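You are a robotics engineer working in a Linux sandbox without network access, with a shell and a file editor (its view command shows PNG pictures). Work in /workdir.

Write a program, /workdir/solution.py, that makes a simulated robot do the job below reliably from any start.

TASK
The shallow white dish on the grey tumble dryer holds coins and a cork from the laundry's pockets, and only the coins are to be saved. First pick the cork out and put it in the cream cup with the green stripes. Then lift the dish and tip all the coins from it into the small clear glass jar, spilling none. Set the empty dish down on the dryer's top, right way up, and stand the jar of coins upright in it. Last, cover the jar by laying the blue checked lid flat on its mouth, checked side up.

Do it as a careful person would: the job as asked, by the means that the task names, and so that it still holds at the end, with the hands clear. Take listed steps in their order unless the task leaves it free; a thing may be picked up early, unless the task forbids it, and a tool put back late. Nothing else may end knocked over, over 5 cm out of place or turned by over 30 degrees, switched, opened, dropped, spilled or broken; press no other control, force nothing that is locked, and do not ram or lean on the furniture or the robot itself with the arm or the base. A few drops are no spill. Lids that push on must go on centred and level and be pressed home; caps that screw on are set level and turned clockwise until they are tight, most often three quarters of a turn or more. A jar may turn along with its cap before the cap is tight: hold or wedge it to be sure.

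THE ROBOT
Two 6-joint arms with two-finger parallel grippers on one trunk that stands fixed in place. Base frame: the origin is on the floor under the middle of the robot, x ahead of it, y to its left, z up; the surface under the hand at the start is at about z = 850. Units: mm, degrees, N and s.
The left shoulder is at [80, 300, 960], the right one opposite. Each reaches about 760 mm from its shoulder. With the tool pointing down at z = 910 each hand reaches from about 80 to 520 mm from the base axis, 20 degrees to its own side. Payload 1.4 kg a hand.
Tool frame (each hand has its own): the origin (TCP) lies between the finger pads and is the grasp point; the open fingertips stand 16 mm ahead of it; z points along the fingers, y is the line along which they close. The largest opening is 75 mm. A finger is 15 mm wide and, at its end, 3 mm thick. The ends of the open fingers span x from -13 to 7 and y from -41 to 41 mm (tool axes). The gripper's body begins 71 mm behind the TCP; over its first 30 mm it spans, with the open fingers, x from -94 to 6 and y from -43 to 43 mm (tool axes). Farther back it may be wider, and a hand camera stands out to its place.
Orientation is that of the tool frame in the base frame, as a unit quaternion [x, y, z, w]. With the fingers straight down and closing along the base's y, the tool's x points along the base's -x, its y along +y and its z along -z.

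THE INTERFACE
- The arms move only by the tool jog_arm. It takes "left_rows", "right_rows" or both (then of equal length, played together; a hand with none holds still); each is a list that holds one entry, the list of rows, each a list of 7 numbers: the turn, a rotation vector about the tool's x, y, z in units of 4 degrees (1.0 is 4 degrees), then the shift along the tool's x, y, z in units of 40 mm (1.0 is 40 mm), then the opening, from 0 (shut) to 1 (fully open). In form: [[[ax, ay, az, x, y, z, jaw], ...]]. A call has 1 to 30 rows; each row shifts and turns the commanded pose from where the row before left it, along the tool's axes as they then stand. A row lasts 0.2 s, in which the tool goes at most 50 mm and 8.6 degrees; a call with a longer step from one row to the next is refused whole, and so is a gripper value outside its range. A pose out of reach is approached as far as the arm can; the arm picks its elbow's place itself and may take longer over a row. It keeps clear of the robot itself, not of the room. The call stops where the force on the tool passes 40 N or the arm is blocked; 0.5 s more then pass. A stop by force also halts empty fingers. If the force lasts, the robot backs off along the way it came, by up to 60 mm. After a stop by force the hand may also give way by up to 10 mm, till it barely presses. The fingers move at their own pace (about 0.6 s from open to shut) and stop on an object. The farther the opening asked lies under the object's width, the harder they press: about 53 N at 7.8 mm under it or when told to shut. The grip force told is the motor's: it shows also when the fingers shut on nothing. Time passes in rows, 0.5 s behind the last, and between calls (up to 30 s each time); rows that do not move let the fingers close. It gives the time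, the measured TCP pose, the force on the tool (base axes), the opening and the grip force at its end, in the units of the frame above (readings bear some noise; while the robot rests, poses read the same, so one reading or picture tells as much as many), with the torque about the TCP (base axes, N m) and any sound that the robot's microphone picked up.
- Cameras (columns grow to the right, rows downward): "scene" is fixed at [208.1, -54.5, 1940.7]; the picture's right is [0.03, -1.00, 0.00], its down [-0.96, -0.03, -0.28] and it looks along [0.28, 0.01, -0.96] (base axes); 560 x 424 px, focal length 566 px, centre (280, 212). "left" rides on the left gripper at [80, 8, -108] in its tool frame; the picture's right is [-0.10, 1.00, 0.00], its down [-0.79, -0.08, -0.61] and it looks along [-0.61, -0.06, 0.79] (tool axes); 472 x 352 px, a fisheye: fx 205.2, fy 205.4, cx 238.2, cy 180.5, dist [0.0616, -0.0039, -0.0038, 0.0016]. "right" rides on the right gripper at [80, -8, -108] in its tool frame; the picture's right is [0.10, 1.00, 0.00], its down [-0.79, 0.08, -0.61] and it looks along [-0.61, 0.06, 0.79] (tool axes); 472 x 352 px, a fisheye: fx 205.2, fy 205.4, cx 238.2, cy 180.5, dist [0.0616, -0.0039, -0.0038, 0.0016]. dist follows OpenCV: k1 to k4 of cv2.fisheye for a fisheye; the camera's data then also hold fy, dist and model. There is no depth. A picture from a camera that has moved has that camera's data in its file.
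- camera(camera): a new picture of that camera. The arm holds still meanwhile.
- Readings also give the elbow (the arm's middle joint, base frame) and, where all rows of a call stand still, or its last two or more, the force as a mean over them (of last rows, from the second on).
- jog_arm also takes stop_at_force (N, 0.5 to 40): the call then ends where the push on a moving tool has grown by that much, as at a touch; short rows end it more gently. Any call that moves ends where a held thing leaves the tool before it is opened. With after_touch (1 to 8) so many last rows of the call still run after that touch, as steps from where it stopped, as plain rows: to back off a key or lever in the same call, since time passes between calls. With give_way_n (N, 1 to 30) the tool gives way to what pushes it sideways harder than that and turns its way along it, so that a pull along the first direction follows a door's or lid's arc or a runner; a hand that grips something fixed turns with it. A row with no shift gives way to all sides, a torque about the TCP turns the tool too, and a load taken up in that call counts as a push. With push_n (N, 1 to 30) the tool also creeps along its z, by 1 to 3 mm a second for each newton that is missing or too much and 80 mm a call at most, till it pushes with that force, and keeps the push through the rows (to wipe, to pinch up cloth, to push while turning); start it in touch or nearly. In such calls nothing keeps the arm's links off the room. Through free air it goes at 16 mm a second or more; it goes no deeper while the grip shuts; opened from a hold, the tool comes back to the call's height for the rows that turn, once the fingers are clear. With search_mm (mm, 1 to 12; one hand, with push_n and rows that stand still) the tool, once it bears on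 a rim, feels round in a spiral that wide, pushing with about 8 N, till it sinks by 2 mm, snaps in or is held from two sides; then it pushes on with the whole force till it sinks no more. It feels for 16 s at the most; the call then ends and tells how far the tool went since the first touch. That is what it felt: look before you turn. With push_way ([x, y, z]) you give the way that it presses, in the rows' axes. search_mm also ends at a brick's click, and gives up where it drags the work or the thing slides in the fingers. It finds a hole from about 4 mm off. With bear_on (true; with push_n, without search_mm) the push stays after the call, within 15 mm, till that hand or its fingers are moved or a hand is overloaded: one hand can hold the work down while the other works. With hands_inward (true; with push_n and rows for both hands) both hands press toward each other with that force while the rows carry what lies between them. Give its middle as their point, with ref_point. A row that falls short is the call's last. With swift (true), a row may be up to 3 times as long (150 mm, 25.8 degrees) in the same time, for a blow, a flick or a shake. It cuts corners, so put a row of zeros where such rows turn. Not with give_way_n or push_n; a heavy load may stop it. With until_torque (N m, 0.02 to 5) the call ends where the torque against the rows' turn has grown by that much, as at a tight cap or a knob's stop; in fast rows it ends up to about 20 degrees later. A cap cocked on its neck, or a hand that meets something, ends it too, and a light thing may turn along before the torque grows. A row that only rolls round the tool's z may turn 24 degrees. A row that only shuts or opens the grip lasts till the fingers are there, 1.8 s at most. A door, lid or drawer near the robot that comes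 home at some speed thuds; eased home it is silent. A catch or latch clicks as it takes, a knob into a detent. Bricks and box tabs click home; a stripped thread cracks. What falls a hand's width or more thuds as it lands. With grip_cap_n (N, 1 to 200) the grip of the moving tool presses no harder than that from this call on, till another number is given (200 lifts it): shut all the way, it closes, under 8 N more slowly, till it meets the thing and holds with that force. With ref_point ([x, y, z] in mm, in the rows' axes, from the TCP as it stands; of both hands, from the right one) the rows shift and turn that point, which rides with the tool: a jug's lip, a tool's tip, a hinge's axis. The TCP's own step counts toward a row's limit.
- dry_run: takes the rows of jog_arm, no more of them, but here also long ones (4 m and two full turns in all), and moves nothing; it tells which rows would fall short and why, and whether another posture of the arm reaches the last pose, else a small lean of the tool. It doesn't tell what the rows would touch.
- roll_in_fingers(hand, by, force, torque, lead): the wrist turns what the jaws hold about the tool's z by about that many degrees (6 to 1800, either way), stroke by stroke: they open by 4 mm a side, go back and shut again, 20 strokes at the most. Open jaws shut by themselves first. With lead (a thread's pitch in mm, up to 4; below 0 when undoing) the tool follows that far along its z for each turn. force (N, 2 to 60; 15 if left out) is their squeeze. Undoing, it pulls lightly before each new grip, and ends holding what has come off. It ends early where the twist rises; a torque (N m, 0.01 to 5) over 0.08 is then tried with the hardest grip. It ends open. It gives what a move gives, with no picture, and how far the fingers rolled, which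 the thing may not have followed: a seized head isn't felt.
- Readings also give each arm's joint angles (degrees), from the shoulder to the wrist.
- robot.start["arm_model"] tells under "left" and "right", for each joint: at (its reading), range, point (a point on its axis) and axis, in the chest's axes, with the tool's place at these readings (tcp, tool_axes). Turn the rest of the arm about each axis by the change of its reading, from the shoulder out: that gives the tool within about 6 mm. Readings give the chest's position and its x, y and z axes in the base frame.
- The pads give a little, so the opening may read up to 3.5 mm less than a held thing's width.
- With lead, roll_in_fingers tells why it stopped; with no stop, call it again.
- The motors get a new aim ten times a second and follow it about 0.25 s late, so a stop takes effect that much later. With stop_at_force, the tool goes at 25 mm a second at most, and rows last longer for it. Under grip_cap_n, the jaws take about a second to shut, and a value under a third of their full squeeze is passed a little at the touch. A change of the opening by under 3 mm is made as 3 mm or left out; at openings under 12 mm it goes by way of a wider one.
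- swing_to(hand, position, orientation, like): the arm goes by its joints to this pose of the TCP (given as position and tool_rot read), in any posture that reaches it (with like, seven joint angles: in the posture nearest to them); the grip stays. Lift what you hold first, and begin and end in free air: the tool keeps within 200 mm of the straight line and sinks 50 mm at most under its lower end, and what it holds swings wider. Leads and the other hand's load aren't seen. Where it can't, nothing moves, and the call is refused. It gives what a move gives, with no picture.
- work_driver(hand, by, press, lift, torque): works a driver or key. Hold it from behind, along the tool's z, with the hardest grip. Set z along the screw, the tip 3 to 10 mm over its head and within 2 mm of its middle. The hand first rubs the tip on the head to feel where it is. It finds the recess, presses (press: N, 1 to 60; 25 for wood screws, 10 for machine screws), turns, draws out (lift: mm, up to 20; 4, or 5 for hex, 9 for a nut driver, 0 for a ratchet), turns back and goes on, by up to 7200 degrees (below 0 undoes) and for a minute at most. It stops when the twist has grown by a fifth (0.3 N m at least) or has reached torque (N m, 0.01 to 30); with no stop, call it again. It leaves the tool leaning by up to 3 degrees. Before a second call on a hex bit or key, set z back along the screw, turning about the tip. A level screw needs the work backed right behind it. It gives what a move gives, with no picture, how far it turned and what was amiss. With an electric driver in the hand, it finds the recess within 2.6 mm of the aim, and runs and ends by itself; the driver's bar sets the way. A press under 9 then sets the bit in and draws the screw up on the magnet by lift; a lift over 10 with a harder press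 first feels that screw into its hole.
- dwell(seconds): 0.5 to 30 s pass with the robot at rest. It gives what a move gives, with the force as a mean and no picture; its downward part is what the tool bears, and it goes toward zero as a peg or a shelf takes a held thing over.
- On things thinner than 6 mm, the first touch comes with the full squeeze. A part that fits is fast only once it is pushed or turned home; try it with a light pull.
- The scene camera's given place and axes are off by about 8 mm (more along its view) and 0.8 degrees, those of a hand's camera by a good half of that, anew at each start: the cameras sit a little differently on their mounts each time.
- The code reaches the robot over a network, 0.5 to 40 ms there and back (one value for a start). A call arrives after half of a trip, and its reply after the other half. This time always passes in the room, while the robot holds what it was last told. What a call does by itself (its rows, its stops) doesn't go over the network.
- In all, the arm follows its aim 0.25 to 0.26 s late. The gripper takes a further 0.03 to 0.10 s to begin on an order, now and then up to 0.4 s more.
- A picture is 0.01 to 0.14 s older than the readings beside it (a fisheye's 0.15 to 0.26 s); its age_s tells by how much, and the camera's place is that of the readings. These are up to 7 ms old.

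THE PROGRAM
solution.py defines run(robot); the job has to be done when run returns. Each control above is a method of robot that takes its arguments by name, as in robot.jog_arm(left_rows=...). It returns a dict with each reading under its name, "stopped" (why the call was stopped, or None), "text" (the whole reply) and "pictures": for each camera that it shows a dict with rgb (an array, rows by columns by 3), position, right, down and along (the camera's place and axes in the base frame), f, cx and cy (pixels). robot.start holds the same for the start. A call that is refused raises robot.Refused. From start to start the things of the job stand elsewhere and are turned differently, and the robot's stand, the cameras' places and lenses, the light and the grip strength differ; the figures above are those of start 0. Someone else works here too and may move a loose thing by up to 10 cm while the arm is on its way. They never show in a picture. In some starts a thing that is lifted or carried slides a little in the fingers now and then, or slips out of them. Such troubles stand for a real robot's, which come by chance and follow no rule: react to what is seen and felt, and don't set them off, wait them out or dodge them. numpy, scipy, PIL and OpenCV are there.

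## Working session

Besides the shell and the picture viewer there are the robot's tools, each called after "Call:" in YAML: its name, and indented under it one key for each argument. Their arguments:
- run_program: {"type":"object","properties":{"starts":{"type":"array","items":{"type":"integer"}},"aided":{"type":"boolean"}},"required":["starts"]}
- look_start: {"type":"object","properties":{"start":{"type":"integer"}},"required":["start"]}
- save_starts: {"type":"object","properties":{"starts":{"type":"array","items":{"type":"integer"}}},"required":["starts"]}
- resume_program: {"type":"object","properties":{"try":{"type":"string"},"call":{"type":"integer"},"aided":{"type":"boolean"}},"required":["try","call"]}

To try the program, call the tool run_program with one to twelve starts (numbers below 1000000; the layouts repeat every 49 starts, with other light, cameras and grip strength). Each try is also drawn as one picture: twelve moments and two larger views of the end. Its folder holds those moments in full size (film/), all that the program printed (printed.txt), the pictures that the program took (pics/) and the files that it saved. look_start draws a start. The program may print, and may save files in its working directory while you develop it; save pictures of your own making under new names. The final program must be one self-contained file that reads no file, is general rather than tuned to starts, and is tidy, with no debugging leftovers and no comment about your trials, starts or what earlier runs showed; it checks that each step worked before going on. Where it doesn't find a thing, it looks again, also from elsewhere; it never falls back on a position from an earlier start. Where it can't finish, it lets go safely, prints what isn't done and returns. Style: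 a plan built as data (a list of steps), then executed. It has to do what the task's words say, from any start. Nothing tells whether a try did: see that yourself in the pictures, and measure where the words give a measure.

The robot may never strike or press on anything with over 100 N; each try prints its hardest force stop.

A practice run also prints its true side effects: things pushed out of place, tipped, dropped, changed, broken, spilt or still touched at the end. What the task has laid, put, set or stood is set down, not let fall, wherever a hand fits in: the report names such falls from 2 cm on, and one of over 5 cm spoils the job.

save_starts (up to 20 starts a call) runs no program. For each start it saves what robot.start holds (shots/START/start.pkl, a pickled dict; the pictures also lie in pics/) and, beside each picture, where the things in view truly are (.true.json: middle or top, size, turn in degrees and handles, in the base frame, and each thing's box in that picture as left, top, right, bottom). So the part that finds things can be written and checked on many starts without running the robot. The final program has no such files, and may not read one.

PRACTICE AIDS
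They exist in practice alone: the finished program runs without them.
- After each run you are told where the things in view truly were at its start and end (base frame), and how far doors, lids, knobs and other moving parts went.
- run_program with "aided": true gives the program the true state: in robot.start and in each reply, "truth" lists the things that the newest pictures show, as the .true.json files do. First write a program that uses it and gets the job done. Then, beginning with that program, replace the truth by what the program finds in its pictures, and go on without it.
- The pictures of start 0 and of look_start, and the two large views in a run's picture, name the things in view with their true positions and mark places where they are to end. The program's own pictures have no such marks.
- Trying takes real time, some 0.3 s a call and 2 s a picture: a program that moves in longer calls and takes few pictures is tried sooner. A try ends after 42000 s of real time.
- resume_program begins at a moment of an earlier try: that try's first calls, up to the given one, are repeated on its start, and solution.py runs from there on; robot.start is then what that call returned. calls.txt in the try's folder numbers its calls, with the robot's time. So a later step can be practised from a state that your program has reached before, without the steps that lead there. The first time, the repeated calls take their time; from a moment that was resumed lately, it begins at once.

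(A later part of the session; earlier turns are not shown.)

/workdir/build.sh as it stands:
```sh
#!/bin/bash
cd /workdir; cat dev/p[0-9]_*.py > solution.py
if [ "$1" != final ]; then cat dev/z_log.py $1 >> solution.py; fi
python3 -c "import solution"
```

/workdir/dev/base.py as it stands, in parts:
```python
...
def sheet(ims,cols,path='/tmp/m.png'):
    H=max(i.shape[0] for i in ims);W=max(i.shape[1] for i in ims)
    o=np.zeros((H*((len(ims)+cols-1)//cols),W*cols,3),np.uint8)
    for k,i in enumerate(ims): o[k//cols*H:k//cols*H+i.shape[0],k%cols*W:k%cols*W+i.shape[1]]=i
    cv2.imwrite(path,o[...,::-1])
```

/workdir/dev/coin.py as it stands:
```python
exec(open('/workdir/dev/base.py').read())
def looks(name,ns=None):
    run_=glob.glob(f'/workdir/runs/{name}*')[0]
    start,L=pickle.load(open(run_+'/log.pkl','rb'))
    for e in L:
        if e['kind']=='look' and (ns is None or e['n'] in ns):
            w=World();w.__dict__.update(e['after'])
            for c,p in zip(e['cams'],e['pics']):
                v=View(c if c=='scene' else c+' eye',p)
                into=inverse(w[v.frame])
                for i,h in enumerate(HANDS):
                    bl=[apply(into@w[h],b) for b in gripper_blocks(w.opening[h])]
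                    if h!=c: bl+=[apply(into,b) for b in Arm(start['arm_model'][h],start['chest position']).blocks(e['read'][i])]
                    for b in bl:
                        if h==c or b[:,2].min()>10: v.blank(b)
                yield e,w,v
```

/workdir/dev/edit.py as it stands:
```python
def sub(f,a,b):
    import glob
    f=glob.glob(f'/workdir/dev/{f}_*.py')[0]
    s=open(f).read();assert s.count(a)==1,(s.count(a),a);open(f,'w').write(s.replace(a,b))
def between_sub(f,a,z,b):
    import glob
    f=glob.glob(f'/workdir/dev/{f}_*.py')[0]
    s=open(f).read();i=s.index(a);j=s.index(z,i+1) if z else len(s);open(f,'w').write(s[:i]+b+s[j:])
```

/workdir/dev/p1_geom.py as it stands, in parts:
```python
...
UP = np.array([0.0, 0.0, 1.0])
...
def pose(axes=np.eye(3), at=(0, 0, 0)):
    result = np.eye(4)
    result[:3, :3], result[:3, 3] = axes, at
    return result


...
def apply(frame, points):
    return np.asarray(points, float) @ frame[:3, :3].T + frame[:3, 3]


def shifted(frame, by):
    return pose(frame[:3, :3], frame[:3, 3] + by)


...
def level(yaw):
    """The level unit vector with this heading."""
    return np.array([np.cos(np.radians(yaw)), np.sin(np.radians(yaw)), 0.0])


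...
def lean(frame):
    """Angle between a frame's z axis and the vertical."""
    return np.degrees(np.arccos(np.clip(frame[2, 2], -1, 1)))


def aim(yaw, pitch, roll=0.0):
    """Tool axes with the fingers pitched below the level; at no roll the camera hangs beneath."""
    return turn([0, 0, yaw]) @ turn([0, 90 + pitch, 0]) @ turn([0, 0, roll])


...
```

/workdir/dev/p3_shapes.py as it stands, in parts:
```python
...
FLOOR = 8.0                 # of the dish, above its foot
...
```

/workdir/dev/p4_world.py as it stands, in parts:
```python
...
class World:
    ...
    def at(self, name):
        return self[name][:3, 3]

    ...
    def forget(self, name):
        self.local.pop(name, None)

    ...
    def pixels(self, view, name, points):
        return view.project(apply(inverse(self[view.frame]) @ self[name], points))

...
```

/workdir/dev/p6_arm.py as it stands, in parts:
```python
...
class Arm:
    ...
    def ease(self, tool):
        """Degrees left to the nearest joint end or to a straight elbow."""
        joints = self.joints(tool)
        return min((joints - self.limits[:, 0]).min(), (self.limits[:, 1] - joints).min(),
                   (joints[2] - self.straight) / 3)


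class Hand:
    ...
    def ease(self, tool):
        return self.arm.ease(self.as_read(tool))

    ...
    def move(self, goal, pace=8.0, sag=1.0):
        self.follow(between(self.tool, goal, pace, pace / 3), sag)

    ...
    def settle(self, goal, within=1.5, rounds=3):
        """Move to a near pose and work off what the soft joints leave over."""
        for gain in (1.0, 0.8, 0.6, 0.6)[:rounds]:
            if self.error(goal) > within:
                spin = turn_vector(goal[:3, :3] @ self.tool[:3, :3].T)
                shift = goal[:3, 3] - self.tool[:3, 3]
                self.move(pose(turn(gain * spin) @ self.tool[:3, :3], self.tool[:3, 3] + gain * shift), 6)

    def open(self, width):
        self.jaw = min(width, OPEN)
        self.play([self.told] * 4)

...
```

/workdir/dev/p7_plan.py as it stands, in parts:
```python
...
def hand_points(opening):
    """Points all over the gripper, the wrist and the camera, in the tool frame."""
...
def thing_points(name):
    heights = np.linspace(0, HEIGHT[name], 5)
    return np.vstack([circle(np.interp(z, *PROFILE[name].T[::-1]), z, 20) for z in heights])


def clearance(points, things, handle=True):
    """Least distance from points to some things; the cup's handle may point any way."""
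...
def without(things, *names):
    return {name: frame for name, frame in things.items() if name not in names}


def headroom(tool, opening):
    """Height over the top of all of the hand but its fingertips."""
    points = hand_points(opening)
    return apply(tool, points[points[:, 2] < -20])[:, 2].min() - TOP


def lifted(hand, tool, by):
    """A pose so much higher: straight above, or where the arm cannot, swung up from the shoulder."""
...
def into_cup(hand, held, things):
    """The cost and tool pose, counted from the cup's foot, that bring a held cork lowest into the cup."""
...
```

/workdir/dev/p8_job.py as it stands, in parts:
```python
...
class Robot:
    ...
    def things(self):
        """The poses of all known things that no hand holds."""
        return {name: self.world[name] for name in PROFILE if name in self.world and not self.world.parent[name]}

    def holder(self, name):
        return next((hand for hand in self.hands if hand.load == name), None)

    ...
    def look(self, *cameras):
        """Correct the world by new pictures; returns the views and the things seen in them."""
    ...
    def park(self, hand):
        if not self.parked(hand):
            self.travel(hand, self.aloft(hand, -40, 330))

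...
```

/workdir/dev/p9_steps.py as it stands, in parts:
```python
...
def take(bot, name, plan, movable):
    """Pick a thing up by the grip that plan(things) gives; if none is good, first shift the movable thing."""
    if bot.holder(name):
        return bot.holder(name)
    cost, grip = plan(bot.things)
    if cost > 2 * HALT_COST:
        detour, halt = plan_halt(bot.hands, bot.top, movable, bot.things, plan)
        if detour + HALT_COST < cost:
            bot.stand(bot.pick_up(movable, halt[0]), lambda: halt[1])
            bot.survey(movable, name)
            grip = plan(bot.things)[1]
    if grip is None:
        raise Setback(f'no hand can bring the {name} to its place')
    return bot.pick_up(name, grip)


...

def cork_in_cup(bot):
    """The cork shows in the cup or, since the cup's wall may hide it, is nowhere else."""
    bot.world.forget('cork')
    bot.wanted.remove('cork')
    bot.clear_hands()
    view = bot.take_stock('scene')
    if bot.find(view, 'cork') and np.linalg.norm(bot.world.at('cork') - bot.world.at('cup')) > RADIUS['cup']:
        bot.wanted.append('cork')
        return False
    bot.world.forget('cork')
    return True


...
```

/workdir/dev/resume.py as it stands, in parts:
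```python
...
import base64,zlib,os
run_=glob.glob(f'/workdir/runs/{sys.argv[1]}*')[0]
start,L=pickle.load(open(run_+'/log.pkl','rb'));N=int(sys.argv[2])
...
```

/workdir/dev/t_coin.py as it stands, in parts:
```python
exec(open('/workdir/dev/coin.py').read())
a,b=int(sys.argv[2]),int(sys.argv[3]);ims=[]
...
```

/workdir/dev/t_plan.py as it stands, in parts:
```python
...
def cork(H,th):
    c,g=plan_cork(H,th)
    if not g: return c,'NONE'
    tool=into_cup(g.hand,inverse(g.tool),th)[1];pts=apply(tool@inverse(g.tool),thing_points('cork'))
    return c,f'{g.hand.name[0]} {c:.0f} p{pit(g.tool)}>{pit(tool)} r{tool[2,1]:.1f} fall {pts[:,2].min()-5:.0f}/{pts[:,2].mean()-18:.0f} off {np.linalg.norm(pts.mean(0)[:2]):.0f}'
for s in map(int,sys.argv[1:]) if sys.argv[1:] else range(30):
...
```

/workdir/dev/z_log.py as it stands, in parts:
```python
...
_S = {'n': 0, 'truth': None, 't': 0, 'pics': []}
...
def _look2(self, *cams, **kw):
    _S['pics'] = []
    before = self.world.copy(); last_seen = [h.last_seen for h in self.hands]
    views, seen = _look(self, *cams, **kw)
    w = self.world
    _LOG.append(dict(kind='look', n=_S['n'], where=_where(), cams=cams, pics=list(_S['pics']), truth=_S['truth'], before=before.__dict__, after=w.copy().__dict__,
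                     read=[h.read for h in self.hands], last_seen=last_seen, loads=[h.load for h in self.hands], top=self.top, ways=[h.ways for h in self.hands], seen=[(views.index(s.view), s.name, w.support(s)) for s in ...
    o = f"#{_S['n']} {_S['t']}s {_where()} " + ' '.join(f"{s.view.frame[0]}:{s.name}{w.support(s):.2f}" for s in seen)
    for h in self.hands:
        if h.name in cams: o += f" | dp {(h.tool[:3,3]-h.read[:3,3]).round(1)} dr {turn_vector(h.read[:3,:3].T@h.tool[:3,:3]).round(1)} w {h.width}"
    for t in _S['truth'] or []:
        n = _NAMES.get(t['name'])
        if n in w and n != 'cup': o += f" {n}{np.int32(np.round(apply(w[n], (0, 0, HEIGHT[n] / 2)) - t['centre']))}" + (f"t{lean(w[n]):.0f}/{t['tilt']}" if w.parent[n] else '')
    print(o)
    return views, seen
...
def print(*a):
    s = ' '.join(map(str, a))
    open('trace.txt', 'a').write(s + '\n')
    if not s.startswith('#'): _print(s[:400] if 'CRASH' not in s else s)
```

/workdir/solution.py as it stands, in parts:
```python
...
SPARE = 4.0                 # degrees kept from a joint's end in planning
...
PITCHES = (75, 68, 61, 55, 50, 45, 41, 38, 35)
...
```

```bash
cd /workdir && cat > /tmp/body.py <<'E'
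def body(bot):
    world=bot.world;hand=bot.holder('cork')
    show=lambda: print([(t['centre'],t['foot_top_z'],t['tilt']) for t in _S['truth'] if t['name']=='cork'])
    bot.look(hand.name);show()
    hand.settle(shifted(hand.tool,(895-world.at('cork')[2])*UP))
    bot.look(hand.name);show()
    hand.open(36);hand.load=None;world.forget('cork')
    hand.move(lifted(hand,hand.tool,50));bot.park(hand)
    bot.look('scene');show()
E
python3 dev/resume.py 009 33 /tmp/body.py
```

```text
(no output)
```

Call:
resume_program:
  try: "009_start4"
  call: 33
  aided: true

```text
start 4: the program ran to its end; ended at 52 s after 7 calls; force stops 0; side effects: none; picture: runs/011_start4/film.png
truly, at the start (base frame, mm): cork middle [529.0, -152.0, 878.0], turned -90.0 degrees; rinsed cider cup middle [655.0, -72.0, 879.0], turned 17.0 degrees; trinket dish middle [517.0, -170.0, 862.0], turned -90.0 degrees; yoghurt jar middle [478.0, -25.0, 884.0], turned 180.0 degrees; coin middle [511.0, -184.0, 863.0], turned -170.0 degrees; coin middle [533.0, -186.0, 861.0], turned -51.0 degrees; tumble dryer top top [635.0, 0.0, 850.0], turned -90.0 degrees; spare jam lid middle [502.0, 118.0, 855.0], turned 35.0 degrees; tumble dryer start button middle [344.0, -255.0, 760.0], slid to -0.0 (shut 0.0, open 2.0); washing machine start button middle [354.0, 395.0, 760.0], slid to -0.0 (shut 0.0, open 2.0); tumble dryer water tank middle [418.0, 188.0, 768.0], slid to 0.0 (shut 0.0, open 200.0); tumble dryer power button middle [344.0, -150.0, 760.0], slid to -0.0 (shut 0.0, open 2.0); washing machine power button middle [354.0, 500.0, 760.0], slid to -0.0 (shut 0.0, open 2.0); tumble dryer program dial middle [336.0, 5.0, 776.0], turned to 0.0 degrees (shut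 0.0, open 315.0); washing machine program dial middle [346.0, 655.0, 776.0], turned to 0.0 degrees (shut 0.0, open 315.0); guest towel middle [620.0, 650.0, 861.0], its own corners [[404.0, 776.0, 853.0], [405.0, 768.0, 859.0], [402.0, 763.0, 864.0], [420.0, 770.0, 870.0]], 26% lying open
truly, at the end (base frame, mm): cork middle [657.0, -67.0, 876.0], turned -124.0 degrees; rinsed cider cup middle [655.0, -72.0, 879.0], turned 17.0 degrees; trinket dish middle [517.0, -170.0, 862.0], turned -90.0 degrees; yoghurt jar middle [478.0, -25.0, 884.0], turned 180.0 degrees; coin middle [511.0, -184.0, 863.0], turned -170.0 degrees; coin middle [533.0, -186.0, 861.0], turned -51.0 degrees; tumble dryer top top [635.0, 0.0, 850.0], turned -90.0 degrees; spare jam lid middle [502.0, 118.0, 855.0], turned 35.0 degrees; washing machine power button middle [354.0, 500.0, 760.0], slid to -0.0 (shut 0.0, open 2.0); washing machine start button middle [354.0, 395.0, 760.0], slid to -0.0 (shut 0.0, open 2.0); washing machine program dial middle [346.0, 655.0, 776.0], turned to 0.0 degrees (shut 0.0, open 315.0); guest towel middle [620.0, 650.0, 861.0], its own corners [[404.0, 776.0, 853.0], [405.0, 768.0, 859.0], [402.0, 763.0, 864.0], [420.0, 770.0, 870.0]], 26% lying open; tumble dryer water tank middle [418.0, 188.0, 768.0], slid to 0.0 (shut 0.0, open 200.0); tumble dryer power button middle [344.0, -150.0, 760.0], slid to -0.0 (shut 0.0, open 2.0)
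truly, parts that move: tumble dryer start button slides from 0 (shut) to 2 (open) mm: -0 at the start, -0 to -0 on the way, -0 at the end; washing machine start button slides from 0 (shut) to 2 (open) mm: -0 at the start, -0 to -0 on the way, -0 at the end; tumble dryer water tank slides from 0 (shut) to 200 (open) mm: 0 at the start, 0 to 0 on the way, 0 at the end; tumble dryer power button slides from 0 (shut) to 2 (open) mm: -0 at the start, -0 to -0 on the way, -0 at the end; washing machine power button slides from 0 (shut) to 2 (open) mm: -0 at the start, -0 to -0 on the way, -0 at the end; tumble dryer program dial turns from 0 (shut) to 315 (open) degrees: 0 at the start, 0 to 0 on the way, 0 at the end; washing machine program dial turns from 0 (shut) to 315 (open) degrees: 0 at the start, 0 to 0 on the way, 0 at the end
[([645.0, -74.0, 919.0], [897.0, 940.0], 5)]
[([643.0, -74.0, 913.0], [892.0, 935.0], 5)]
[([657.0, -67.0, 876.0], [851.0, 901.0], 37)]
```

```bash
cd /workdir && sed -i 's/895-world/920-world/' /tmp/body.py && python3 dev/resume.py 009 33 /tmp/body.py
```

```text
(no output)
```

Call:
resume_program:
  try: "009_start4"
  call: 33
  aided: true

```text
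start 4: the program ran to its end; ended at 54 s after 9 calls; force stops 0; side effects: none; picture: runs/012_start4/film.png
truly, at the start (base frame, mm): cork middle [529.0, -152.0, 878.0], turned -90.0 degrees; rinsed cider cup middle [655.0, -72.0, 879.0], turned 17.0 degrees; trinket dish middle [517.0, -170.0, 862.0], turned -90.0 degrees; yoghurt jar middle [478.0, -25.0, 884.0], turned 180.0 degrees; coin middle [511.0, -184.0, 863.0], turned -170.0 degrees; coin middle [533.0, -186.0, 861.0], turned -51.0 degrees; tumble dryer top top [635.0, 0.0, 850.0], turned -90.0 degrees; spare jam lid middle [502.0, 118.0, 855.0], turned 35.0 degrees; tumble dryer start button middle [344.0, -255.0, 760.0], slid to -0.0 (shut 0.0, open 2.0); washing machine start button middle [354.0, 395.0, 760.0], slid to -0.0 (shut 0.0, open 2.0); tumble dryer water tank middle [418.0, 188.0, 768.0], slid to 0.0 (shut 0.0, open 200.0); tumble dryer power button middle [344.0, -150.0, 760.0], slid to -0.0 (shut 0.0, open 2.0); washing machine power button middle [354.0, 500.0, 760.0], slid to -0.0 (shut 0.0, open 2.0); tumble dryer program dial middle [336.0, 5.0, 776.0], turned to 0.0 degrees (shut 0.0, open 315.0); washing machine program dial middle [346.0, 655.0, 776.0], turned to 0.0 degrees (shut 0.0, open 315.0); guest towel middle [620.0, 650.0, 861.0], its own corners [[404.0, 776.0, 853.0], [405.0, 768.0, 859.0], [402.0, 763.0, 864.0], [420.0, 770.0, 870.0]], 26% lying open
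truly, at the end (base frame, mm): cork middle [659.0, -78.0, 876.0], turned -116.0 degrees; rinsed cider cup middle [655.0, -72.0, 879.0], turned 17.0 degrees; trinket dish middle [517.0, -170.0, 862.0], turned -90.0 degrees; yoghurt jar middle [478.0, -25.0, 884.0], turned 180.0 degrees; coin middle [511.0, -184.0, 863.0], turned -170.0 degrees; coin middle [533.0, -186.0, 861.0], turned -51.0 degrees; tumble dryer top top [635.0, 0.0, 850.0], turned -90.0 degrees; spare jam lid middle [502.0, 118.0, 855.0], turned 35.0 degrees; washing machine power button middle [354.0, 500.0, 760.0], slid to -0.0 (shut 0.0, open 2.0); washing machine start button middle [354.0, 395.0, 760.0], slid to -0.0 (shut 0.0, open 2.0); washing machine program dial middle [346.0, 655.0, 776.0], turned to 0.0 degrees (shut 0.0, open 315.0); tumble dryer start button middle [344.0, -255.0, 760.0], slid to -0.0 (shut 0.0, open 2.0); guest towel middle [620.0, 650.0, 861.0], its own corners [[404.0, 776.0, 853.0], [405.0, 768.0, 859.0], [402.0, 763.0, 864.0], [420.0, 770.0, 870.0]], 26% lying open; tumble dryer water tank middle [418.0, 188.0, 768.0], slid to 0.0 (shut 0.0, open 200.0); washing machine soap drawer middle [437.0, 836.0, 770.0], slid to 0.0 (shut 0.0, open 200.0)
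truly, parts that move: tumble dryer start button slides from 0 (shut) to 2 (open) mm: -0 at the start, -0 to -0 on the way, -0 at the end; washing machine start button slides from 0 (shut) to 2 (open) mm: -0 at the start, -0 to -0 on the way, -0 at the end; tumble dryer water tank slides from 0 (shut) to 200 (open) mm: 0 at the start, 0 to 0 on the way, 0 at the end; tumble dryer power button slides from 0 (shut) to 2 (open) mm: -0 at the start, -0 to -0 on the way, -0 at the end; washing machine power button slides from 0 (shut) to 2 (open) mm: -0 at the start, -0 to -0 on the way, -0 at the end; tumble dryer program dial turns from 0 (shut) to 315 (open) degrees: 0 at the start, 0 to 0 on the way, 0 at the end; washing machine program dial turns from 0 (shut) to 315 (open) degrees: 0 at the start, 0 to 0 on the way, 0 at the end; washing machine soap drawer slides from 0 (shut) to 200 (open) mm: 0 at the start, 0 to 0 on the way, 0 at the end
[([645.0, -74.0, 919.0], [897.0, 940.0], 5)]
[([642.0, -75.0, 939.0], [918.0, 960.0], 5)]
[([659.0, -78.0, 876.0], [851.0, 901.0], 41)]
```

```bash
cd /workdir && cat > /tmp/e.py <<'E'
exec(open('/workdir/dev/edit.py').read())
between_sub('p7','def into_cup','def lip_point','''def into_cup(hand, held, things):
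    """The cost and tool pose, counted from the cup's foot, that bring a held cork lowest into the cup."""
    cup, others = {'cup': things['cup']}, without(things, 'cup', 'cork')
    foot = things['cup'][:3, 3]
    bearing, cork = hand.arm.bearing(foot), apply(held, thing_points('cork'))
    best = np.inf, None
    for (swerve, roll), pitch, short in itertools.product(
            ((0, 0), (-30, 0), (30, 0), (0, -35), (0, 35), (0, -60), (0, 60), (0, -85), (0, 85)),
            (*PITCHES, 31, 27, 23, 20, 17, 14, 10, 5), (0, 8, 14, 19, 23, 27)):
        axes = aim(bearing + swerve, pitch, roll)
        lowest = foot - short * level(bearing) - axes @ cork.mean(0) + (FLOOR + 20) * UP
        cost = abs(swerve) / 8 + abs(roll) / 6 + short ** 2 / 30 + lean(pose(axes) @ held) / 10
        for rise in range(0, 70, 3):
            tool, total = pose(axes, lowest + rise * UP), cost + rise + 3 * max(0, rise - 40)
            if total > best[0] or hand.ease(tool) < SPARE:
                break
            if (headroom(tool, 36) > 6 and clearance(apply(tool, cork), cup, False) > 2
                    and clearance(apply(tool, hand_points(36)), cup, False) > 5
                    and clearance(apply(tool, hand_points(36)), others) > 7):
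                best = total, shifted(tool, -foot)
    return best


''')
E
python3 /tmp/e.py; sed -i 's/mean()-18/mean()-25/' dev/t_plan.py; python3 dev/t_plan.py 0 1 2 3 4 5 6 7 8 9 10 11 12 13 14 15 16 17 18 | cut -d'|' -f1 > /tmp/a.txt & python3 dev/t_plan.py 19 20 21 22 23 24 25 26 27 28 29 | cut -d'|' -f1; wait; cat /tmp/a.txt; ./build.sh
```

```text
19 cork r 17 p55>55 r0.0 fall 7/6 off 0 (0.5) 
20 cork r 28 p45>41 r0.0 fall 15/15 off 0 (0.6) 
21 cork r 41 p55>27 r0.0 fall 25/27 off 0 (1.0) 
22 cork r 40 p41>31 r0.0 fall 23/24 off 8 (1.0) 
23 cork NONE HALT 86 r [451.   1.] l 63 p55>20 r0.5 fall 43/45 off 8 (16.4) 
24 cork r 61 p45>14 r0.0 fall 40/42 off 8 HALT 70 r [451.  26.] r 56 p61>14 r0.0 fall 44/45 off 8 (10.7) 
25 cork r 71 p45>14 r0.0 fall 40/42 off 19 HALT 48 r [426. 101.] l 32 p61>23 r0.0 fall 28/30 off 0 (11.4) 
26 cork r 96 p41>14 r-0.6 fall 46/48 off 14 HALT 98 r [451.   1.] r 79 p55>14 r-0.6 fall 47/48 off 14 (13.1) 
27 cork l 66 p35>17 r0.0 fall 32/33 off 14 HALT 60 r [451.   1.] l 44 p68>17 r0.0 fall 38/39 off 8 (8.5) 
28 cork r 40 p41>27 r0.0 fall 23/24 off 0 (0.7) 
29 cork r 65 p55>17 r0.0 fall 34/36 off 19 HALT 65 r [426. -99.] r 50 p75>17 r0.0 fall 39/39 off 14 (9.4) 
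0 cork r 46 p55>20 r0.0 fall 28/30 off 0 (1.0) 
1 cork NONE HALT 65 r [451.   1.] l 45 p61>17 r0.0 fall 34/36 off 14 (8.2) 
2 cork r 78 p35>14 r0.0 fall 40/42 off 14 HALT 75 r [451.   1.] l 45 p61>17 r0.0 fall 34/36 off 14 (11.0) 
3 cork l 53 p35>20 r0.0 fall 26/27 off 0 HALT 46 r [451.   1.] l 32 p68>23 r0.0 fall 29/30 off 0 (7.7) 
4 cork r 20 p55>50 r0.0 fall 9/9 off 0 (0.6) 
5 cork r 60 p35>17 r0.0 fall 32/33 off 14 HALT 66 r [451.   1.] r 45 p61>17 r0.0 fall 34/36 off 14 (16.9) 
6 cork r 20 p55>50 r0.0 fall 9/9 off 0 (0.5) 
7 cork l 52 p35>20 r0.0 fall 26/27 off 0 HALT 45 r [426. -49.] l 32 p61>20 r0.0 fall 28/30 off 0 (14.5) 
8 cork r 37 p55>31 r0.0 fall 22/24 off 0 (0.9) 
9 cork r 65 p35>17 r0.0 fall 35/36 off 19 HALT 63 r [451.   1.] l 45 p61>17 r0.0 fall 34/36 off 14 (11.7) 
10 cork l 41 p35>35 r0.0 fall 19/18 off 0 (1.3) 
11 cork r 17 p55>55 r0.0 fall 7/6 off 0 (0.5) 
12 cork l 42 p61>31 r0.0 fall 22/24 off 0 (1.3) 
13 cork r 34 p55>35 r0.0 fall 19/21 off 0 (1.7) 
14 cork r 34 p55>35 r0.0 fall 19/21 off 0 (1.4) 
15 cork r 21 p55>50 r0.0 fall 9/9 off 0 (0.4) 
16 cork r 39 p41>27 r0.0 fall 23/24 off 0 (0.7) 
17 cork l 31 p35>55 r0.0 fall 4/6 off 0 (1.5) 
18 cork r 30 p55>38 r0.0 fall 17/18 off 0 (0.9) 
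```

```bash
cd /workdir && sed -i 's|short \*\* 2 / 30|short ** 2 / 45|; s|3 \* max(0, rise - 40)|2 * max(0, rise - 34)|' dev/p7_plan.py && sed -i 's/if cost > 2 \* HALT_COST:/if cost > 2.4 * HALT_COST:/' dev/p9_steps.py && sed -i "s/top=self.top, ways/top=self.top, extra=dict(wanted=list(self.wanted), missing=set(self.missing)), ways/" dev/z_log.py && ./build.sh
```

```text
(no output)
```

Call:
run_program:
  starts: [6,2,1,26]
  aided: true

```text
start 6: the program ran to its end; ended at 233 s after 180 calls; force stops 0; side effects: none; picture: runs/013_start6/film.png
truly, at the start (base frame, mm): cork middle [489.0, -102.0, 878.0], turned -90.0 degrees; rinsed cider cup middle [592.0, 31.0, 879.0], turned 0.0 degrees; trinket dish middle [477.0, -120.0, 862.0], turned -90.0 degrees; yoghurt jar middle [419.0, 81.0, 884.0], turned -69.0 degrees; coin middle [471.0, -134.0, 863.0], turned -170.0 degrees; coin middle [493.0, -136.0, 861.0], turned -51.0 degrees; coin middle [471.0, -135.0, 860.0], turned -90.0 degrees; tumble dryer top top [635.0, 50.0, 850.0], turned -90.0 degrees; spare jam lid middle [576.0, 242.0, 855.0], turned 166.0 degrees; tumble dryer water tank middle [418.0, 238.0, 768.0], slid to 0.0 (shut 0.0, open 200.0); tumble dryer start button middle [344.0, -205.0, 760.0], slid to -0.0 (shut 0.0, open 2.0); washing machine start button middle [354.0, 445.0, 760.0], slid to -0.0 (shut 0.0, open 2.0); tumble dryer power button middle [344.0, -100.0, 760.0], slid to -0.0 (shut 0.0, open 2.0); tumble dryer program dial middle [336.0, 55.0, 776.0], turned to 0.0 degrees (shut 0.0, open 315.0); washing machine power button middle [354.0, 550.0, 760.0], slid to -0.0 (shut 0.0, open 2.0); washing machine program dial middle [346.0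, 705.0, 776.0], turned to 0.0 degrees (shut 0.0, open 315.0)
truly, at the end (base frame, mm): cork middle [579.0, 32.0, 874.0], turned -102.0 degrees; rinsed cider cup middle [592.0, 31.0, 879.0], turned -1.0 degrees; trinket dish middle [440.0, -106.0, 862.0], turned -84.0 degrees; yoghurt jar middle [438.0, -108.0, 892.0], turned -88.0 degrees; coin middle [430.0, -115.0, 863.0], turned -132.0 degrees; coin middle [432.0, -115.0, 867.0], turned -90.0 degrees; coin middle [446.0, -102.0, 864.0], turned -147.0 degrees; tumble dryer top top [635.0, 50.0, 850.0], turned -90.0 degrees; spare jam lid middle [435.0, -110.0, 931.0], turned 126.0 degrees; tumble dryer water tank middle [418.0, 238.0, 768.0], slid to 0.0 (shut 0.0, open 200.0)
truly, parts that move: tumble dryer water tank slides from 0 (shut) to 200 (open) mm: 0 at the start, 0 to 0 on the way, 0 at the end; tumble dryer start button slides from 0 (shut) to 2 (open) mm: -0 at the start, -0 to -0 on the way, -0 at the end; washing machine start button slides from 0 (shut) to 2 (open) mm: -0 at the start, -0 to -0 on the way, -0 at the end; tumble dryer power button slides from 0 (shut) to 2 (open) mm: -0 at the start, -0 to -0 on the way, -0 at the end; tumble dryer program dial turns from 0 (shut) to 315 (open) degrees: 0 at the start, 0 to 0 on the way, 0 at the end; washing machine power button slides from 0 (shut) to 2 (open) mm: -0 at the start, -0 to -0 on the way, -0 at the end; washing machine program dial turns from 0 (shut) to 315 (open) degrees: 0 at the start, 0 to 0 on the way, 0 at the end
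  !! #94 tip_coins>move None ['heard: thud']
All steps are done.

start 2: the program ran to its end; ended at 67 s after 43 calls; force stops 0; side effects: none; picture: runs/013_start2/film.png
truly, at the start (base frame, mm): cork middle [750.0, -202.0, 878.0], turned -90.0 degrees; rinsed cider cup middle [766.0, -7.0, 879.0], turned -128.0 degrees; trinket dish middle [738.0, -220.0, 862.0], turned -90.0 degrees; yoghurt jar middle [627.0, 1.0, 884.0], turned 179.0 degrees; coin middle [732.0, -234.0, 863.0], turned -170.0 degrees; coin middle [754.0, -236.0, 861.0], turned -51.0 degrees; tumble dryer top top [635.0, -50.0, 850.0], turned -90.0 degrees; spare jam lid middle [708.0, 202.0, 855.0], turned -20.0 degrees; tumble dryer start button middle [344.0, -305.0, 760.0], slid to -0.0 (shut 0.0, open 2.0); washing machine start button middle [354.0, 345.0, 760.0], slid to -0.0 (shut 0.0, open 2.0); tumble dryer power button middle [344.0, -200.0, 760.0], slid to -0.0 (shut 0.0, open 2.0); washing machine power button middle [354.0, 450.0, 760.0], slid to -0.0 (shut 0.0, open 2.0); tumble dryer water tank middle [418.0, 138.0, 768.0], slid to 0.0 (shut 0.0, open 200.0); tumble dryer program dial middle [336.0, -45.0, 776.0], turned to 0.0 degrees (shut 0.0, open 315.0); washing machine program dial middle [346.0, 605.0, 776.0], turned to 0.0 degrees (shut 0.0, open 315.0); guest towel middle [620.0, 600.0, 861.0], its own corners [[404.0, 726.0, 853.0], [405.0, 718.0, 859.0], [402.0, 713.0, 864.0], [420.0, 720.0, 870.0]], 26% lying open
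truly, at the end (base frame, mm): cork middle [766.0, -1.0, 874.0], turned -80.0 degrees; rinsed cider cup middle [766.0, -7.0, 879.0], turned -128.0 degrees; trinket dish middle [738.0, -220.0, 862.0], turned -90.0 degrees; yoghurt jar middle [627.0, 1.0, 884.0], turned 179.0 degrees; coin middle [732.0, -234.0, 863.0], turned -170.0 degrees; coin middle [754.0, -236.0, 861.0], turned -50.0 degrees; tumble dryer top top [635.0, -50.0, 850.0], turned -90.0 degrees; spare jam lid middle [708.0, 202.0, 855.0], turned -20.0 degrees; washing machine program dial middle [346.0, 605.0, 776.0], turned to 0.0 degrees (shut 0.0, open 315.0); washing machine power button middle [354.0, 450.0, 760.0], slid to -0.0 (shut 0.0, open 2.0); washing machine start button middle [354.0, 345.0, 760.0], slid to -0.0 (shut 0.0, open 2.0); tumble dryer start button middle [344.0, -305.0, 760.0], slid to -0.0 (shut 0.0, open 2.0); guest towel middle [620.0, 600.0, 861.0], its own corners [[404.0, 726.0, 853.0], [405.0, 718.0, 859.0], [402.0, 713.0, 864.0], [420.0, 720.0, 870.0]], 26% lying open; washing machine soap drawer middle [437.0, 786.0, 770.0], slid to 0.0 (shut 0.0, open 200.0)
truly, parts that move: tumble dryer start button slides from 0 (shut) to 2 (open) mm: -0 at the start, -0 to -0 on the way, -0 at the end; washing machine start button slides from 0 (shut) to 2 (open) mm: -0 at the start, -0 to -0 on the way, -0 at the end; tumble dryer power button slides from 0 (shut) to 2 (open) mm: -0 at the start, -0 to -0 on the way, -0 at the end; washing machine power button slides from 0 (shut) to 2 (open) mm: -0 at the start, -0 to -0 on the way, -0 at the end; tumble dryer water tank slides from 0 (shut) to 200 (open) mm: 0 at the start, 0 to 0 on the way, 0 at the end; tumble dryer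 program dial turns from 0 (shut) to 315 (open) degrees: 0 at the start, 0 to 0 on the way, 0 at the end; washing machine program dial turns from 0 (shut) to 315 (open) degrees: 0 at the start, 0 to 0 on the way, 0 at the end; washing machine soap drawer slides from 0 (shut) to 200 (open) mm: 0 at the start, 0 to 0 on the way, 0 at the end
The check failed: put the cork in the cup.
  !! setback #39 move_cork>take: ('no hand can bring the cork to its place',)
Setback: no hand can bring the cork to its place.
  !! setback #40 move_cork>take: ('no hand can bring the cork to its place',)
Setback: no hand can bring the cork to its place.
  !! setback #41 move_cork>take: ('no hand can bring the cork to its place',)
Setback: no hand can bring the cork to its place.
  !! setback #42 move_cork>take: ('no hand can bring the cork to its place',)
Setback: no hand can bring the cork to its place.
  !! setback #43 move_cork>take: ('no hand can bring the cork to its place',)
Setback: no hand can bring the cork to its place.
Not done: put the cork in the cup; tip the coins into the jar; set the empty dish down; stand the jar in the dish; lay the lid on the jar.

start 1: the program ran to its end; ended at 301 s after 217 calls; force stops 0; side effects: none; picture: runs/013_start1/film.png
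truly, at the start (base frame, mm): cork middle [692.0, -152.0, 878.0], turned -90.0 degrees; rinsed cider cup middle [792.0, 71.0, 879.0], turned -134.0 degrees; trinket dish middle [680.0, -170.0, 862.0], turned -90.0 degrees; yoghurt jar middle [610.0, 66.0, 884.0], turned -80.0 degrees; coin middle [674.0, -184.0, 863.0], turned -170.0 degrees; coin middle [696.0, -186.0, 861.0], turned -51.0 degrees; tumble dryer top top [585.0, 0.0, 850.0], turned -90.0 degrees; spare jam lid middle [718.0, 240.0, 855.0], turned 116.0 degrees; tumble dryer water tank middle [368.0, 188.0, 768.0], slid to 0.0 (shut 0.0, open 200.0); tumble dryer program dial middle [286.0, 5.0, 776.0], turned to 0.0 degrees (shut 0.0, open 315.0); guest towel middle [570.0, 650.0, 861.0], its own corners [[354.0, 776.0, 853.0], [355.0, 768.0, 859.0], [352.0, 763.0, 864.0], [370.0, 770.0, 870.0]], 26% lying open
truly, at the end (base frame, mm): cork middle [814.0, 84.0, 876.0], turned -100.0 degrees; rinsed cider cup middle [792.0, 71.0, 879.0], turned -134.0 degrees; trinket dish middle [479.0, 144.0, 862.0], turned -53.0 degrees; yoghurt jar middle [478.0, 145.0, 892.0], turned -77.0 degrees; coin middle [474.0, 136.0, 863.0], turned 8.0 degrees; coin middle [489.0, 148.0, 866.0], turned 64.0 degrees; coin middle [475.0, 152.0, 865.0], turned -123.0 degrees; tumble dryer top top [585.0, 0.0, 850.0], turned -90.0 degrees; spare jam lid middle [477.0, 145.0, 931.0], turned 103.0 degrees; guest towel middle [570.0, 650.0, 861.0], its own corners [[354.0, 776.0, 853.0], [355.0, 768.0, 859.0], [352.0, 763.0, 864.0], [370.0, 770.0, 870.0]], 26% lying open; tumble dryer water tank middle [368.0, 188.0, 768.0], slid to 0.0 (shut 0.0, open 200.0)
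truly, parts that move: tumble dryer water tank slides from 0 (shut) to 200 (open) mm: 0 at the start, 0 to 0 on the way, 0 at the end; tumble dryer program dial turns from 0 (shut) to 315 (open) degrees: 0 at the start, 0 to 0 on the way, 0 at the end; washing machine start button slides from 0 (shut) to 2 (open) mm: -0 at the start, -0 to -0 on the way, -0 at the end; washing machine power button slides from 0 (shut) to 2 (open) mm: -0 at the start, -0 to -0 on the way, -0 at the end; tumble dryer start button slides from 0 (shut) to 2 (open) mm: -0 at the start, -0 to -0 on the way, -0 at the end; tumble dryer power button slides from 0 (shut) to 2 (open) mm: -0 at the start, -0 to -0 on the way, -0 at the end
  !! #142 tip_coins>move None ['heard: thud']
All steps are done.

start 26: the program ran to its end; ended at 73 s after 45 calls; force stops 0; side effects: none; picture: runs/013_start26/film.png
truly, at the start (base frame, mm): cork middle [688.0, -152.0, 878.0], turned -90.0 degrees; rinsed cider cup middle [821.0, -135.0, 879.0], turned -76.0 degrees; trinket dish middle [676.0, -170.0, 862.0], turned -90.0 degrees; yoghurt jar middle [558.0, -60.0, 884.0], turned -76.0 degrees; coin middle [670.0, -184.0, 863.0], turned -170.0 degrees; coin middle [692.0, -186.0, 861.0], turned -51.0 degrees; tumble dryer top top [585.0, 0.0, 850.0], turned -90.0 degrees; spare jam lid middle [625.0, 155.0, 855.0], turned 49.0 degrees; tumble dryer water tank middle [368.0, 188.0, 768.0], slid to 0.0 (shut 0.0, open 200.0); washing machine start button middle [304.0, 395.0, 760.0], slid to -0.0 (shut 0.0, open 2.0); washing machine power button middle [304.0, 500.0, 760.0], slid to -0.0 (shut 0.0, open 2.0); tumble dryer program dial middle [286.0, 5.0, 776.0],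 turned to 0.0 degrees (shut 0.0, open 315.0); washing machine program dial middle [296.0, 655.0, 776.0], turned to 0.0 degrees (shut 0.0, open 315.0); guest towel middle [570.0, 650.0, 861.0], its own corners [[354.0, 776.0, 853.0], [355.0, 768.0, 859.0], [352.0, 763.0, 864.0], [370.0, 770.0, 870.0]], 26% lying open
truly, at the end (base frame, mm): cork middle [815.0, -108.0, 876.0], turned -79.0 degrees; rinsed cider cup middle [821.0, -135.0, 879.0], turned -76.0 degrees; trinket dish middle [676.0, -170.0, 862.0], turned -90.0 degrees; yoghurt jar middle [558.0, -60.0, 884.0], turned -76.0 degrees; coin middle [670.0, -184.0, 863.0], turned -170.0 degrees; coin middle [692.0, -186.0, 861.0], turned -51.0 degrees; tumble dryer top top [585.0, 0.0, 850.0], turned -90.0 degrees; spare jam lid middle [625.0, 155.0, 855.0], turned 49.0 degrees; washing machine power button middle [304.0, 500.0, 760.0], slid to -0.0 (shut 0.0, open 2.0); washing machine start button middle [304.0, 395.0, 760.0], slid to -0.0 (shut 0.0, open 2.0); guest towel middle [570.0, 650.0, 861.0], its own corners [[354.0, 776.0, 853.0], [355.0, 768.0, 859.0], [352.0, 763.0, 864.0], [370.0, 770.0, 870.0]], 26% lying open; tumble dryer water tank middle [368.0, 188.0, 768.0], slid to 0.0 (shut 0.0, open 200.0)
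truly, parts that move: tumble dryer water tank slides from 0 (shut) to 200 (open) mm: 0 at the start, 0 to 0 on the way, 0 at the end; washing machine start button slides from 0 (shut) to 2 (open) mm: -0 at the start, -0 to -0 on the way, -0 at the end; washing machine power button slides from 0 (shut) to 2 (open) mm: -0 at the start, -0 to -0 on the way, -0 at the end; tumble dryer program dial turns from 0 (shut) to 315 (open) degrees: 0 at the start, 0 to 0 on the way, 0 at the end; washing machine program dial turns from 0 (shut) to 315 (open) degrees: 0 at the start, 0 to 0 on the way, 0 at the end; tumble dryer start button slides from 0 (shut) to 2 (open) mm: -0 at the start, -0 to -0 on the way, -0 at the end; tumble dryer power button slides from 0 (shut) to 2 (open) mm: -0 at the start, -0 to -0 on the way, -0 at the end
The check failed: put the cork in the cup.
  !! setback #41 move_cork>take: ('no hand can bring the cork to its place',)
Setback: no hand can bring the cork to its place.
  !! setback #42 move_cork>take: ('no hand can bring the cork to its place',)
Setback: no hand can bring the cork to its place.
  !! setback #43 move_cork>take: ('no hand can bring the cork to its place',)
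Setback: no hand can bring the cork to its place.
  !! setback #44 move_cork>take: ('no hand can bring the cork to its place',)
Setback: no hand can bring the cork to its place.
  !! setback #45 move_cork>take: ('no hand can bring the cork to its place',)
Setback: no hand can bring the cork to its place.
Not done: put the cork in the cup; tip the coins into the jar; set the empty dish down; stand the jar in the dish; lay the lid on the jar.
```

```bash
cd /workdir; for s in 2 26; do cut -c1-200 runs/013_start$s/trace.txt | sed -n 7,17p; done; cat > /tmp/t.py <<'E'
exec(open('/workdir/dev/coin.py').read())
ims=[]
for r in ('013_start2/','013_start26','013_start1','013_start6','009'):
    L=[x for x in looks(r[:-1]+'[]' if 0 else r,range(25,75)) if 'cork' in x[0]['where']]
    k=next(i for i,x in enumerate(L) if 'cork_in_cup' in x[0]['where'])
    for e,w,v in L[k-2:k+2]:
        if 'cork' in w: print(r,e['n'],w.at('cork').round(),round(lean(w['cork'])),w.at('cup').round())
        p=e['pics'][0];u=np.int32(w.pixels(v,'cup',np.array([[0,0,40]]))[0]);h=40 if v.frame=='scene' else 100
        im=cv2.getRectSubPix(np.asarray(p['rgb']),(2*h,2*h),tuple(map(float,u)));im=cv2.resize(im,(240,240),interpolation=cv2.INTER_CUBIC)
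        cv2.putText(im,f"{r[4:]} {e['n']}",(2,14),0,.5,(255,0,0),1);ims.append(im)
    while len(ims)%4: ims.append(ims[0]*0)
sheet(ims,4)
E
sed -i "s|glob.glob(f'/workdir/runs/{name}\*')\[0\]|sorted(glob.glob(f'/workdir/runs/{name.strip(chr(47))}*'))[0]|" dev/coin.py; sed -i "s|glob.glob(f'/workdir/runs/{sys.argv\[1\]}\*')\[0\]|sorted(glob.glob(f'/workdir/runs/{sys.argv[1]}*'))[0]|" dev/*.py; python3 /tmp/t.py
```

```text
#20 36.6s move_cork>take>pick_up r:dish0.82 r:cup0.77 r:cork0.88 | dp [-5.  -5.  -6.5] dr [ 1.3  1.7 -2.2] w 21.8 cork[-8 -7 -2]t1/0 dish[-4 -6 -1] jar[-5 -8  0] lid[-5 -9  0]
#22 40.5s move_cork r:cup0.78 r:cork0.92 | dp [ -4.5  -7.4 -12.2] dr [ 1.5  1.9 -1.9] w 21.8 cork[-10 -10  -4]t26/24 dish[-5 -7 -1] jar[-6 -8  0] lid[-6 -9  0]
#25 42.4s move_cork>put_down s:dish1.00 r:cup0.80 s:cup1.00 r:lid0.86 s:lid0.93 r:cork1.00 | dp [ -5.8  -8.  -11.6] dr [ 2.   1.7 -1.5] w 21.8 cork[-10 -11  -7]t30/24 dish[-6 -8 -1] jar[-6 -9  0] lid[
#26 42.4s move_cork>put_down>take_stock s:dish1.00 s:cup1.00 s:lid0.94 cork[-10 -11  -7]t30/24 dish[-6 -8 -1] jar[-6 -9  0] lid[ -6 -11   0]
#30 47.5s move_cork>put_down>home_in r:cork1.00 r:jar0.68 r:cup0.44 r:lid0.96 | dp [ -5.3  -7.6 -10.7] dr [ 1.6  2.  -1.4] w 21.8 cork[ -8 -10  -3]t29/21 dish[-6 -8 -1] jar[-6 -9  0] lid[ -6 -10  -1]
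#32 50.0s move_cork>put_down r:lid0.94 r:jar0.52 | dp [ -4.2 -10.1  -8.4] dr [ 0.6  1.3 -1.5] w 21.8 cork[ -7 -11  -4]t27/19 dish[-7 -8 -1] jar[-6 -8  0] lid[ -6 -10  -1]
#36 55.5s move_cork>put_down r:cup0.65 r:lid0.93 | dp [ -3.8  -9.3 -11.8] dr [ 0.9  1.8 -1.8] w 33.8 cork[ -9 -12  43] dish[-7 -8 -1] jar[-6 -8  0] lid[ -7 -10  -1]
#38 62.1s cork_in_cup>take_stock s:dish1.00 s:cup0.98 s:lid0.94 s:jar0.96 dish[-7 -8 -1] jar[-7 -9  0] lid[ -7 -10  -1]
The check failed: put the cork in the cup.
#39 62.1s move_cork>survey>take_stock s:dish1.00 s:cup0.98 s:lid0.95 s:cork0.71 s:jar0.96 cork[ 213 -189  -13] dish[-7 -9 -1] jar[-7 -9  0] lid[ -7 -11  -1]
  !! setback #39 move_cork>take: ('no hand can bring the cork to its place',)
#22 40.8s move_cork>take>pick_up r:dish1.00 r:cup0.77 r:lid0.93 r:cork1.00 r:jar0.54 | dp [-4.   3.1  1.6] dr [ 0.2 -0.5 -0.4] w 21.4 cork[-3  3 -1]t4/0 dish[-3  4  0] jar[-2  2  0] lid[-2  3 -1]
#24 45.7s move_cork r:cup0.64 r:cork1.00 | dp [-3.7  1.6  1.3] dr [ 0.4 -0.6 -0.8] w 21.4 cork[-1  3 -3]t46/43 dish[-3  4  0] jar[-2  2  0] lid[-2  3 -1]
#27 47.4s move_cork>put_down r:cup0.62 s:lid1.00 r:cork1.00 s:jar0.88 | dp [-3.9  1.7  0.1] dr [ 0.3 -0.5 -0.8] w 21.4 cork[-1  4 -3]t46/42 dish[-3  4  0] jar[-2  2  0] lid[-2  2 -1]
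#28 47.4s move_cork>put_down>take_stock s:lid1.00 s:jar0.89 cork[-1  4 -3]t46/42 dish[-3  4 -1] jar[-2  2  0] lid[-3  2 -1]
#29 47.4s move_cork>put_down>home_in r:cup0.64 r:cork1.00 | dp [-3.8  1.9  0.1] dr [ 0.3 -0.5 -0.8] w 21.4 cork[ 0  4 -3]t46/42 dish[-3  4 -1] jar[-2  2  0] lid[-3  2 -1]
#33 52.0s move_cork>put_down r:cup0.67 r:cork1.00 | dp [-3.7  2.   0. ] dr [ 0.2 -0.5 -0.7] w 21.4 cork[ 0  3 -3]t45/41 dish[-3  4 -1] jar[-2  2  0] lid[-3  2 -1]
#38 59.0s move_cork>put_down r:cup0.54 | dp [-4.1  2.  -0.3] dr [ 0.2 -0.6 -0.7] w 33.5 cork[ -5 -20  52] dish[-3  4 -1] jar[-2  2  0] lid[-3  2 -1]
#40 64.5s cork_in_cup>take_stock s:dish1.00 s:cup0.97 s:lid1.00 s:jar0.90 dish[-3  3 -1] jar[-2  2  0] lid[-3  2 -1]
The check failed: put the cork in the cup.
#41 64.5s move_cork>survey>take_stock s:dish1.00 s:cup0.97 s:lid1.00 s:cork0.71 s:jar0.88 cork[197 -37 -15] dish[-3  2 -1] jar[-2  2  0] lid[-3  2 -1]
  !! setback #41 move_cork>take: ('no hand can bring the cork to its place',)
013_start2/ 32 [758. -11. 904.] 27 [766.  -7. 850.]
013_start2/ 36 [757. -13. 898.] 0 [766.  -8. 850.]
013_start2/ 39 [ 980. -209.  861.] 90 [766.  -7. 850.]
013_start26 33 [ 811. -129.  929.] 45 [ 815. -120.  850.]
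013_start26 38 [ 810. -128.  909.] 0 [ 815. -120.  850.]
013_start26 41 [1012. -164.  861.] 90 [ 815. -120.  850.]
013_start1 63 [795.  69. 906.] 48 [792.  69. 850.]
013_start1 67 [792.  70. 902.] 0 [792.  68. 850.]
013_start6 32 [582.  40. 871.] 10 [581.  38. 850.]
013_start6 36 [583.  40. 869.] 0 [581.  38. 850.]
009 35 [643. -74. 874.] 12 [642. -75. 850.]
009 40 [644. -74. 867.] 0 [642. -75. 850.]
```

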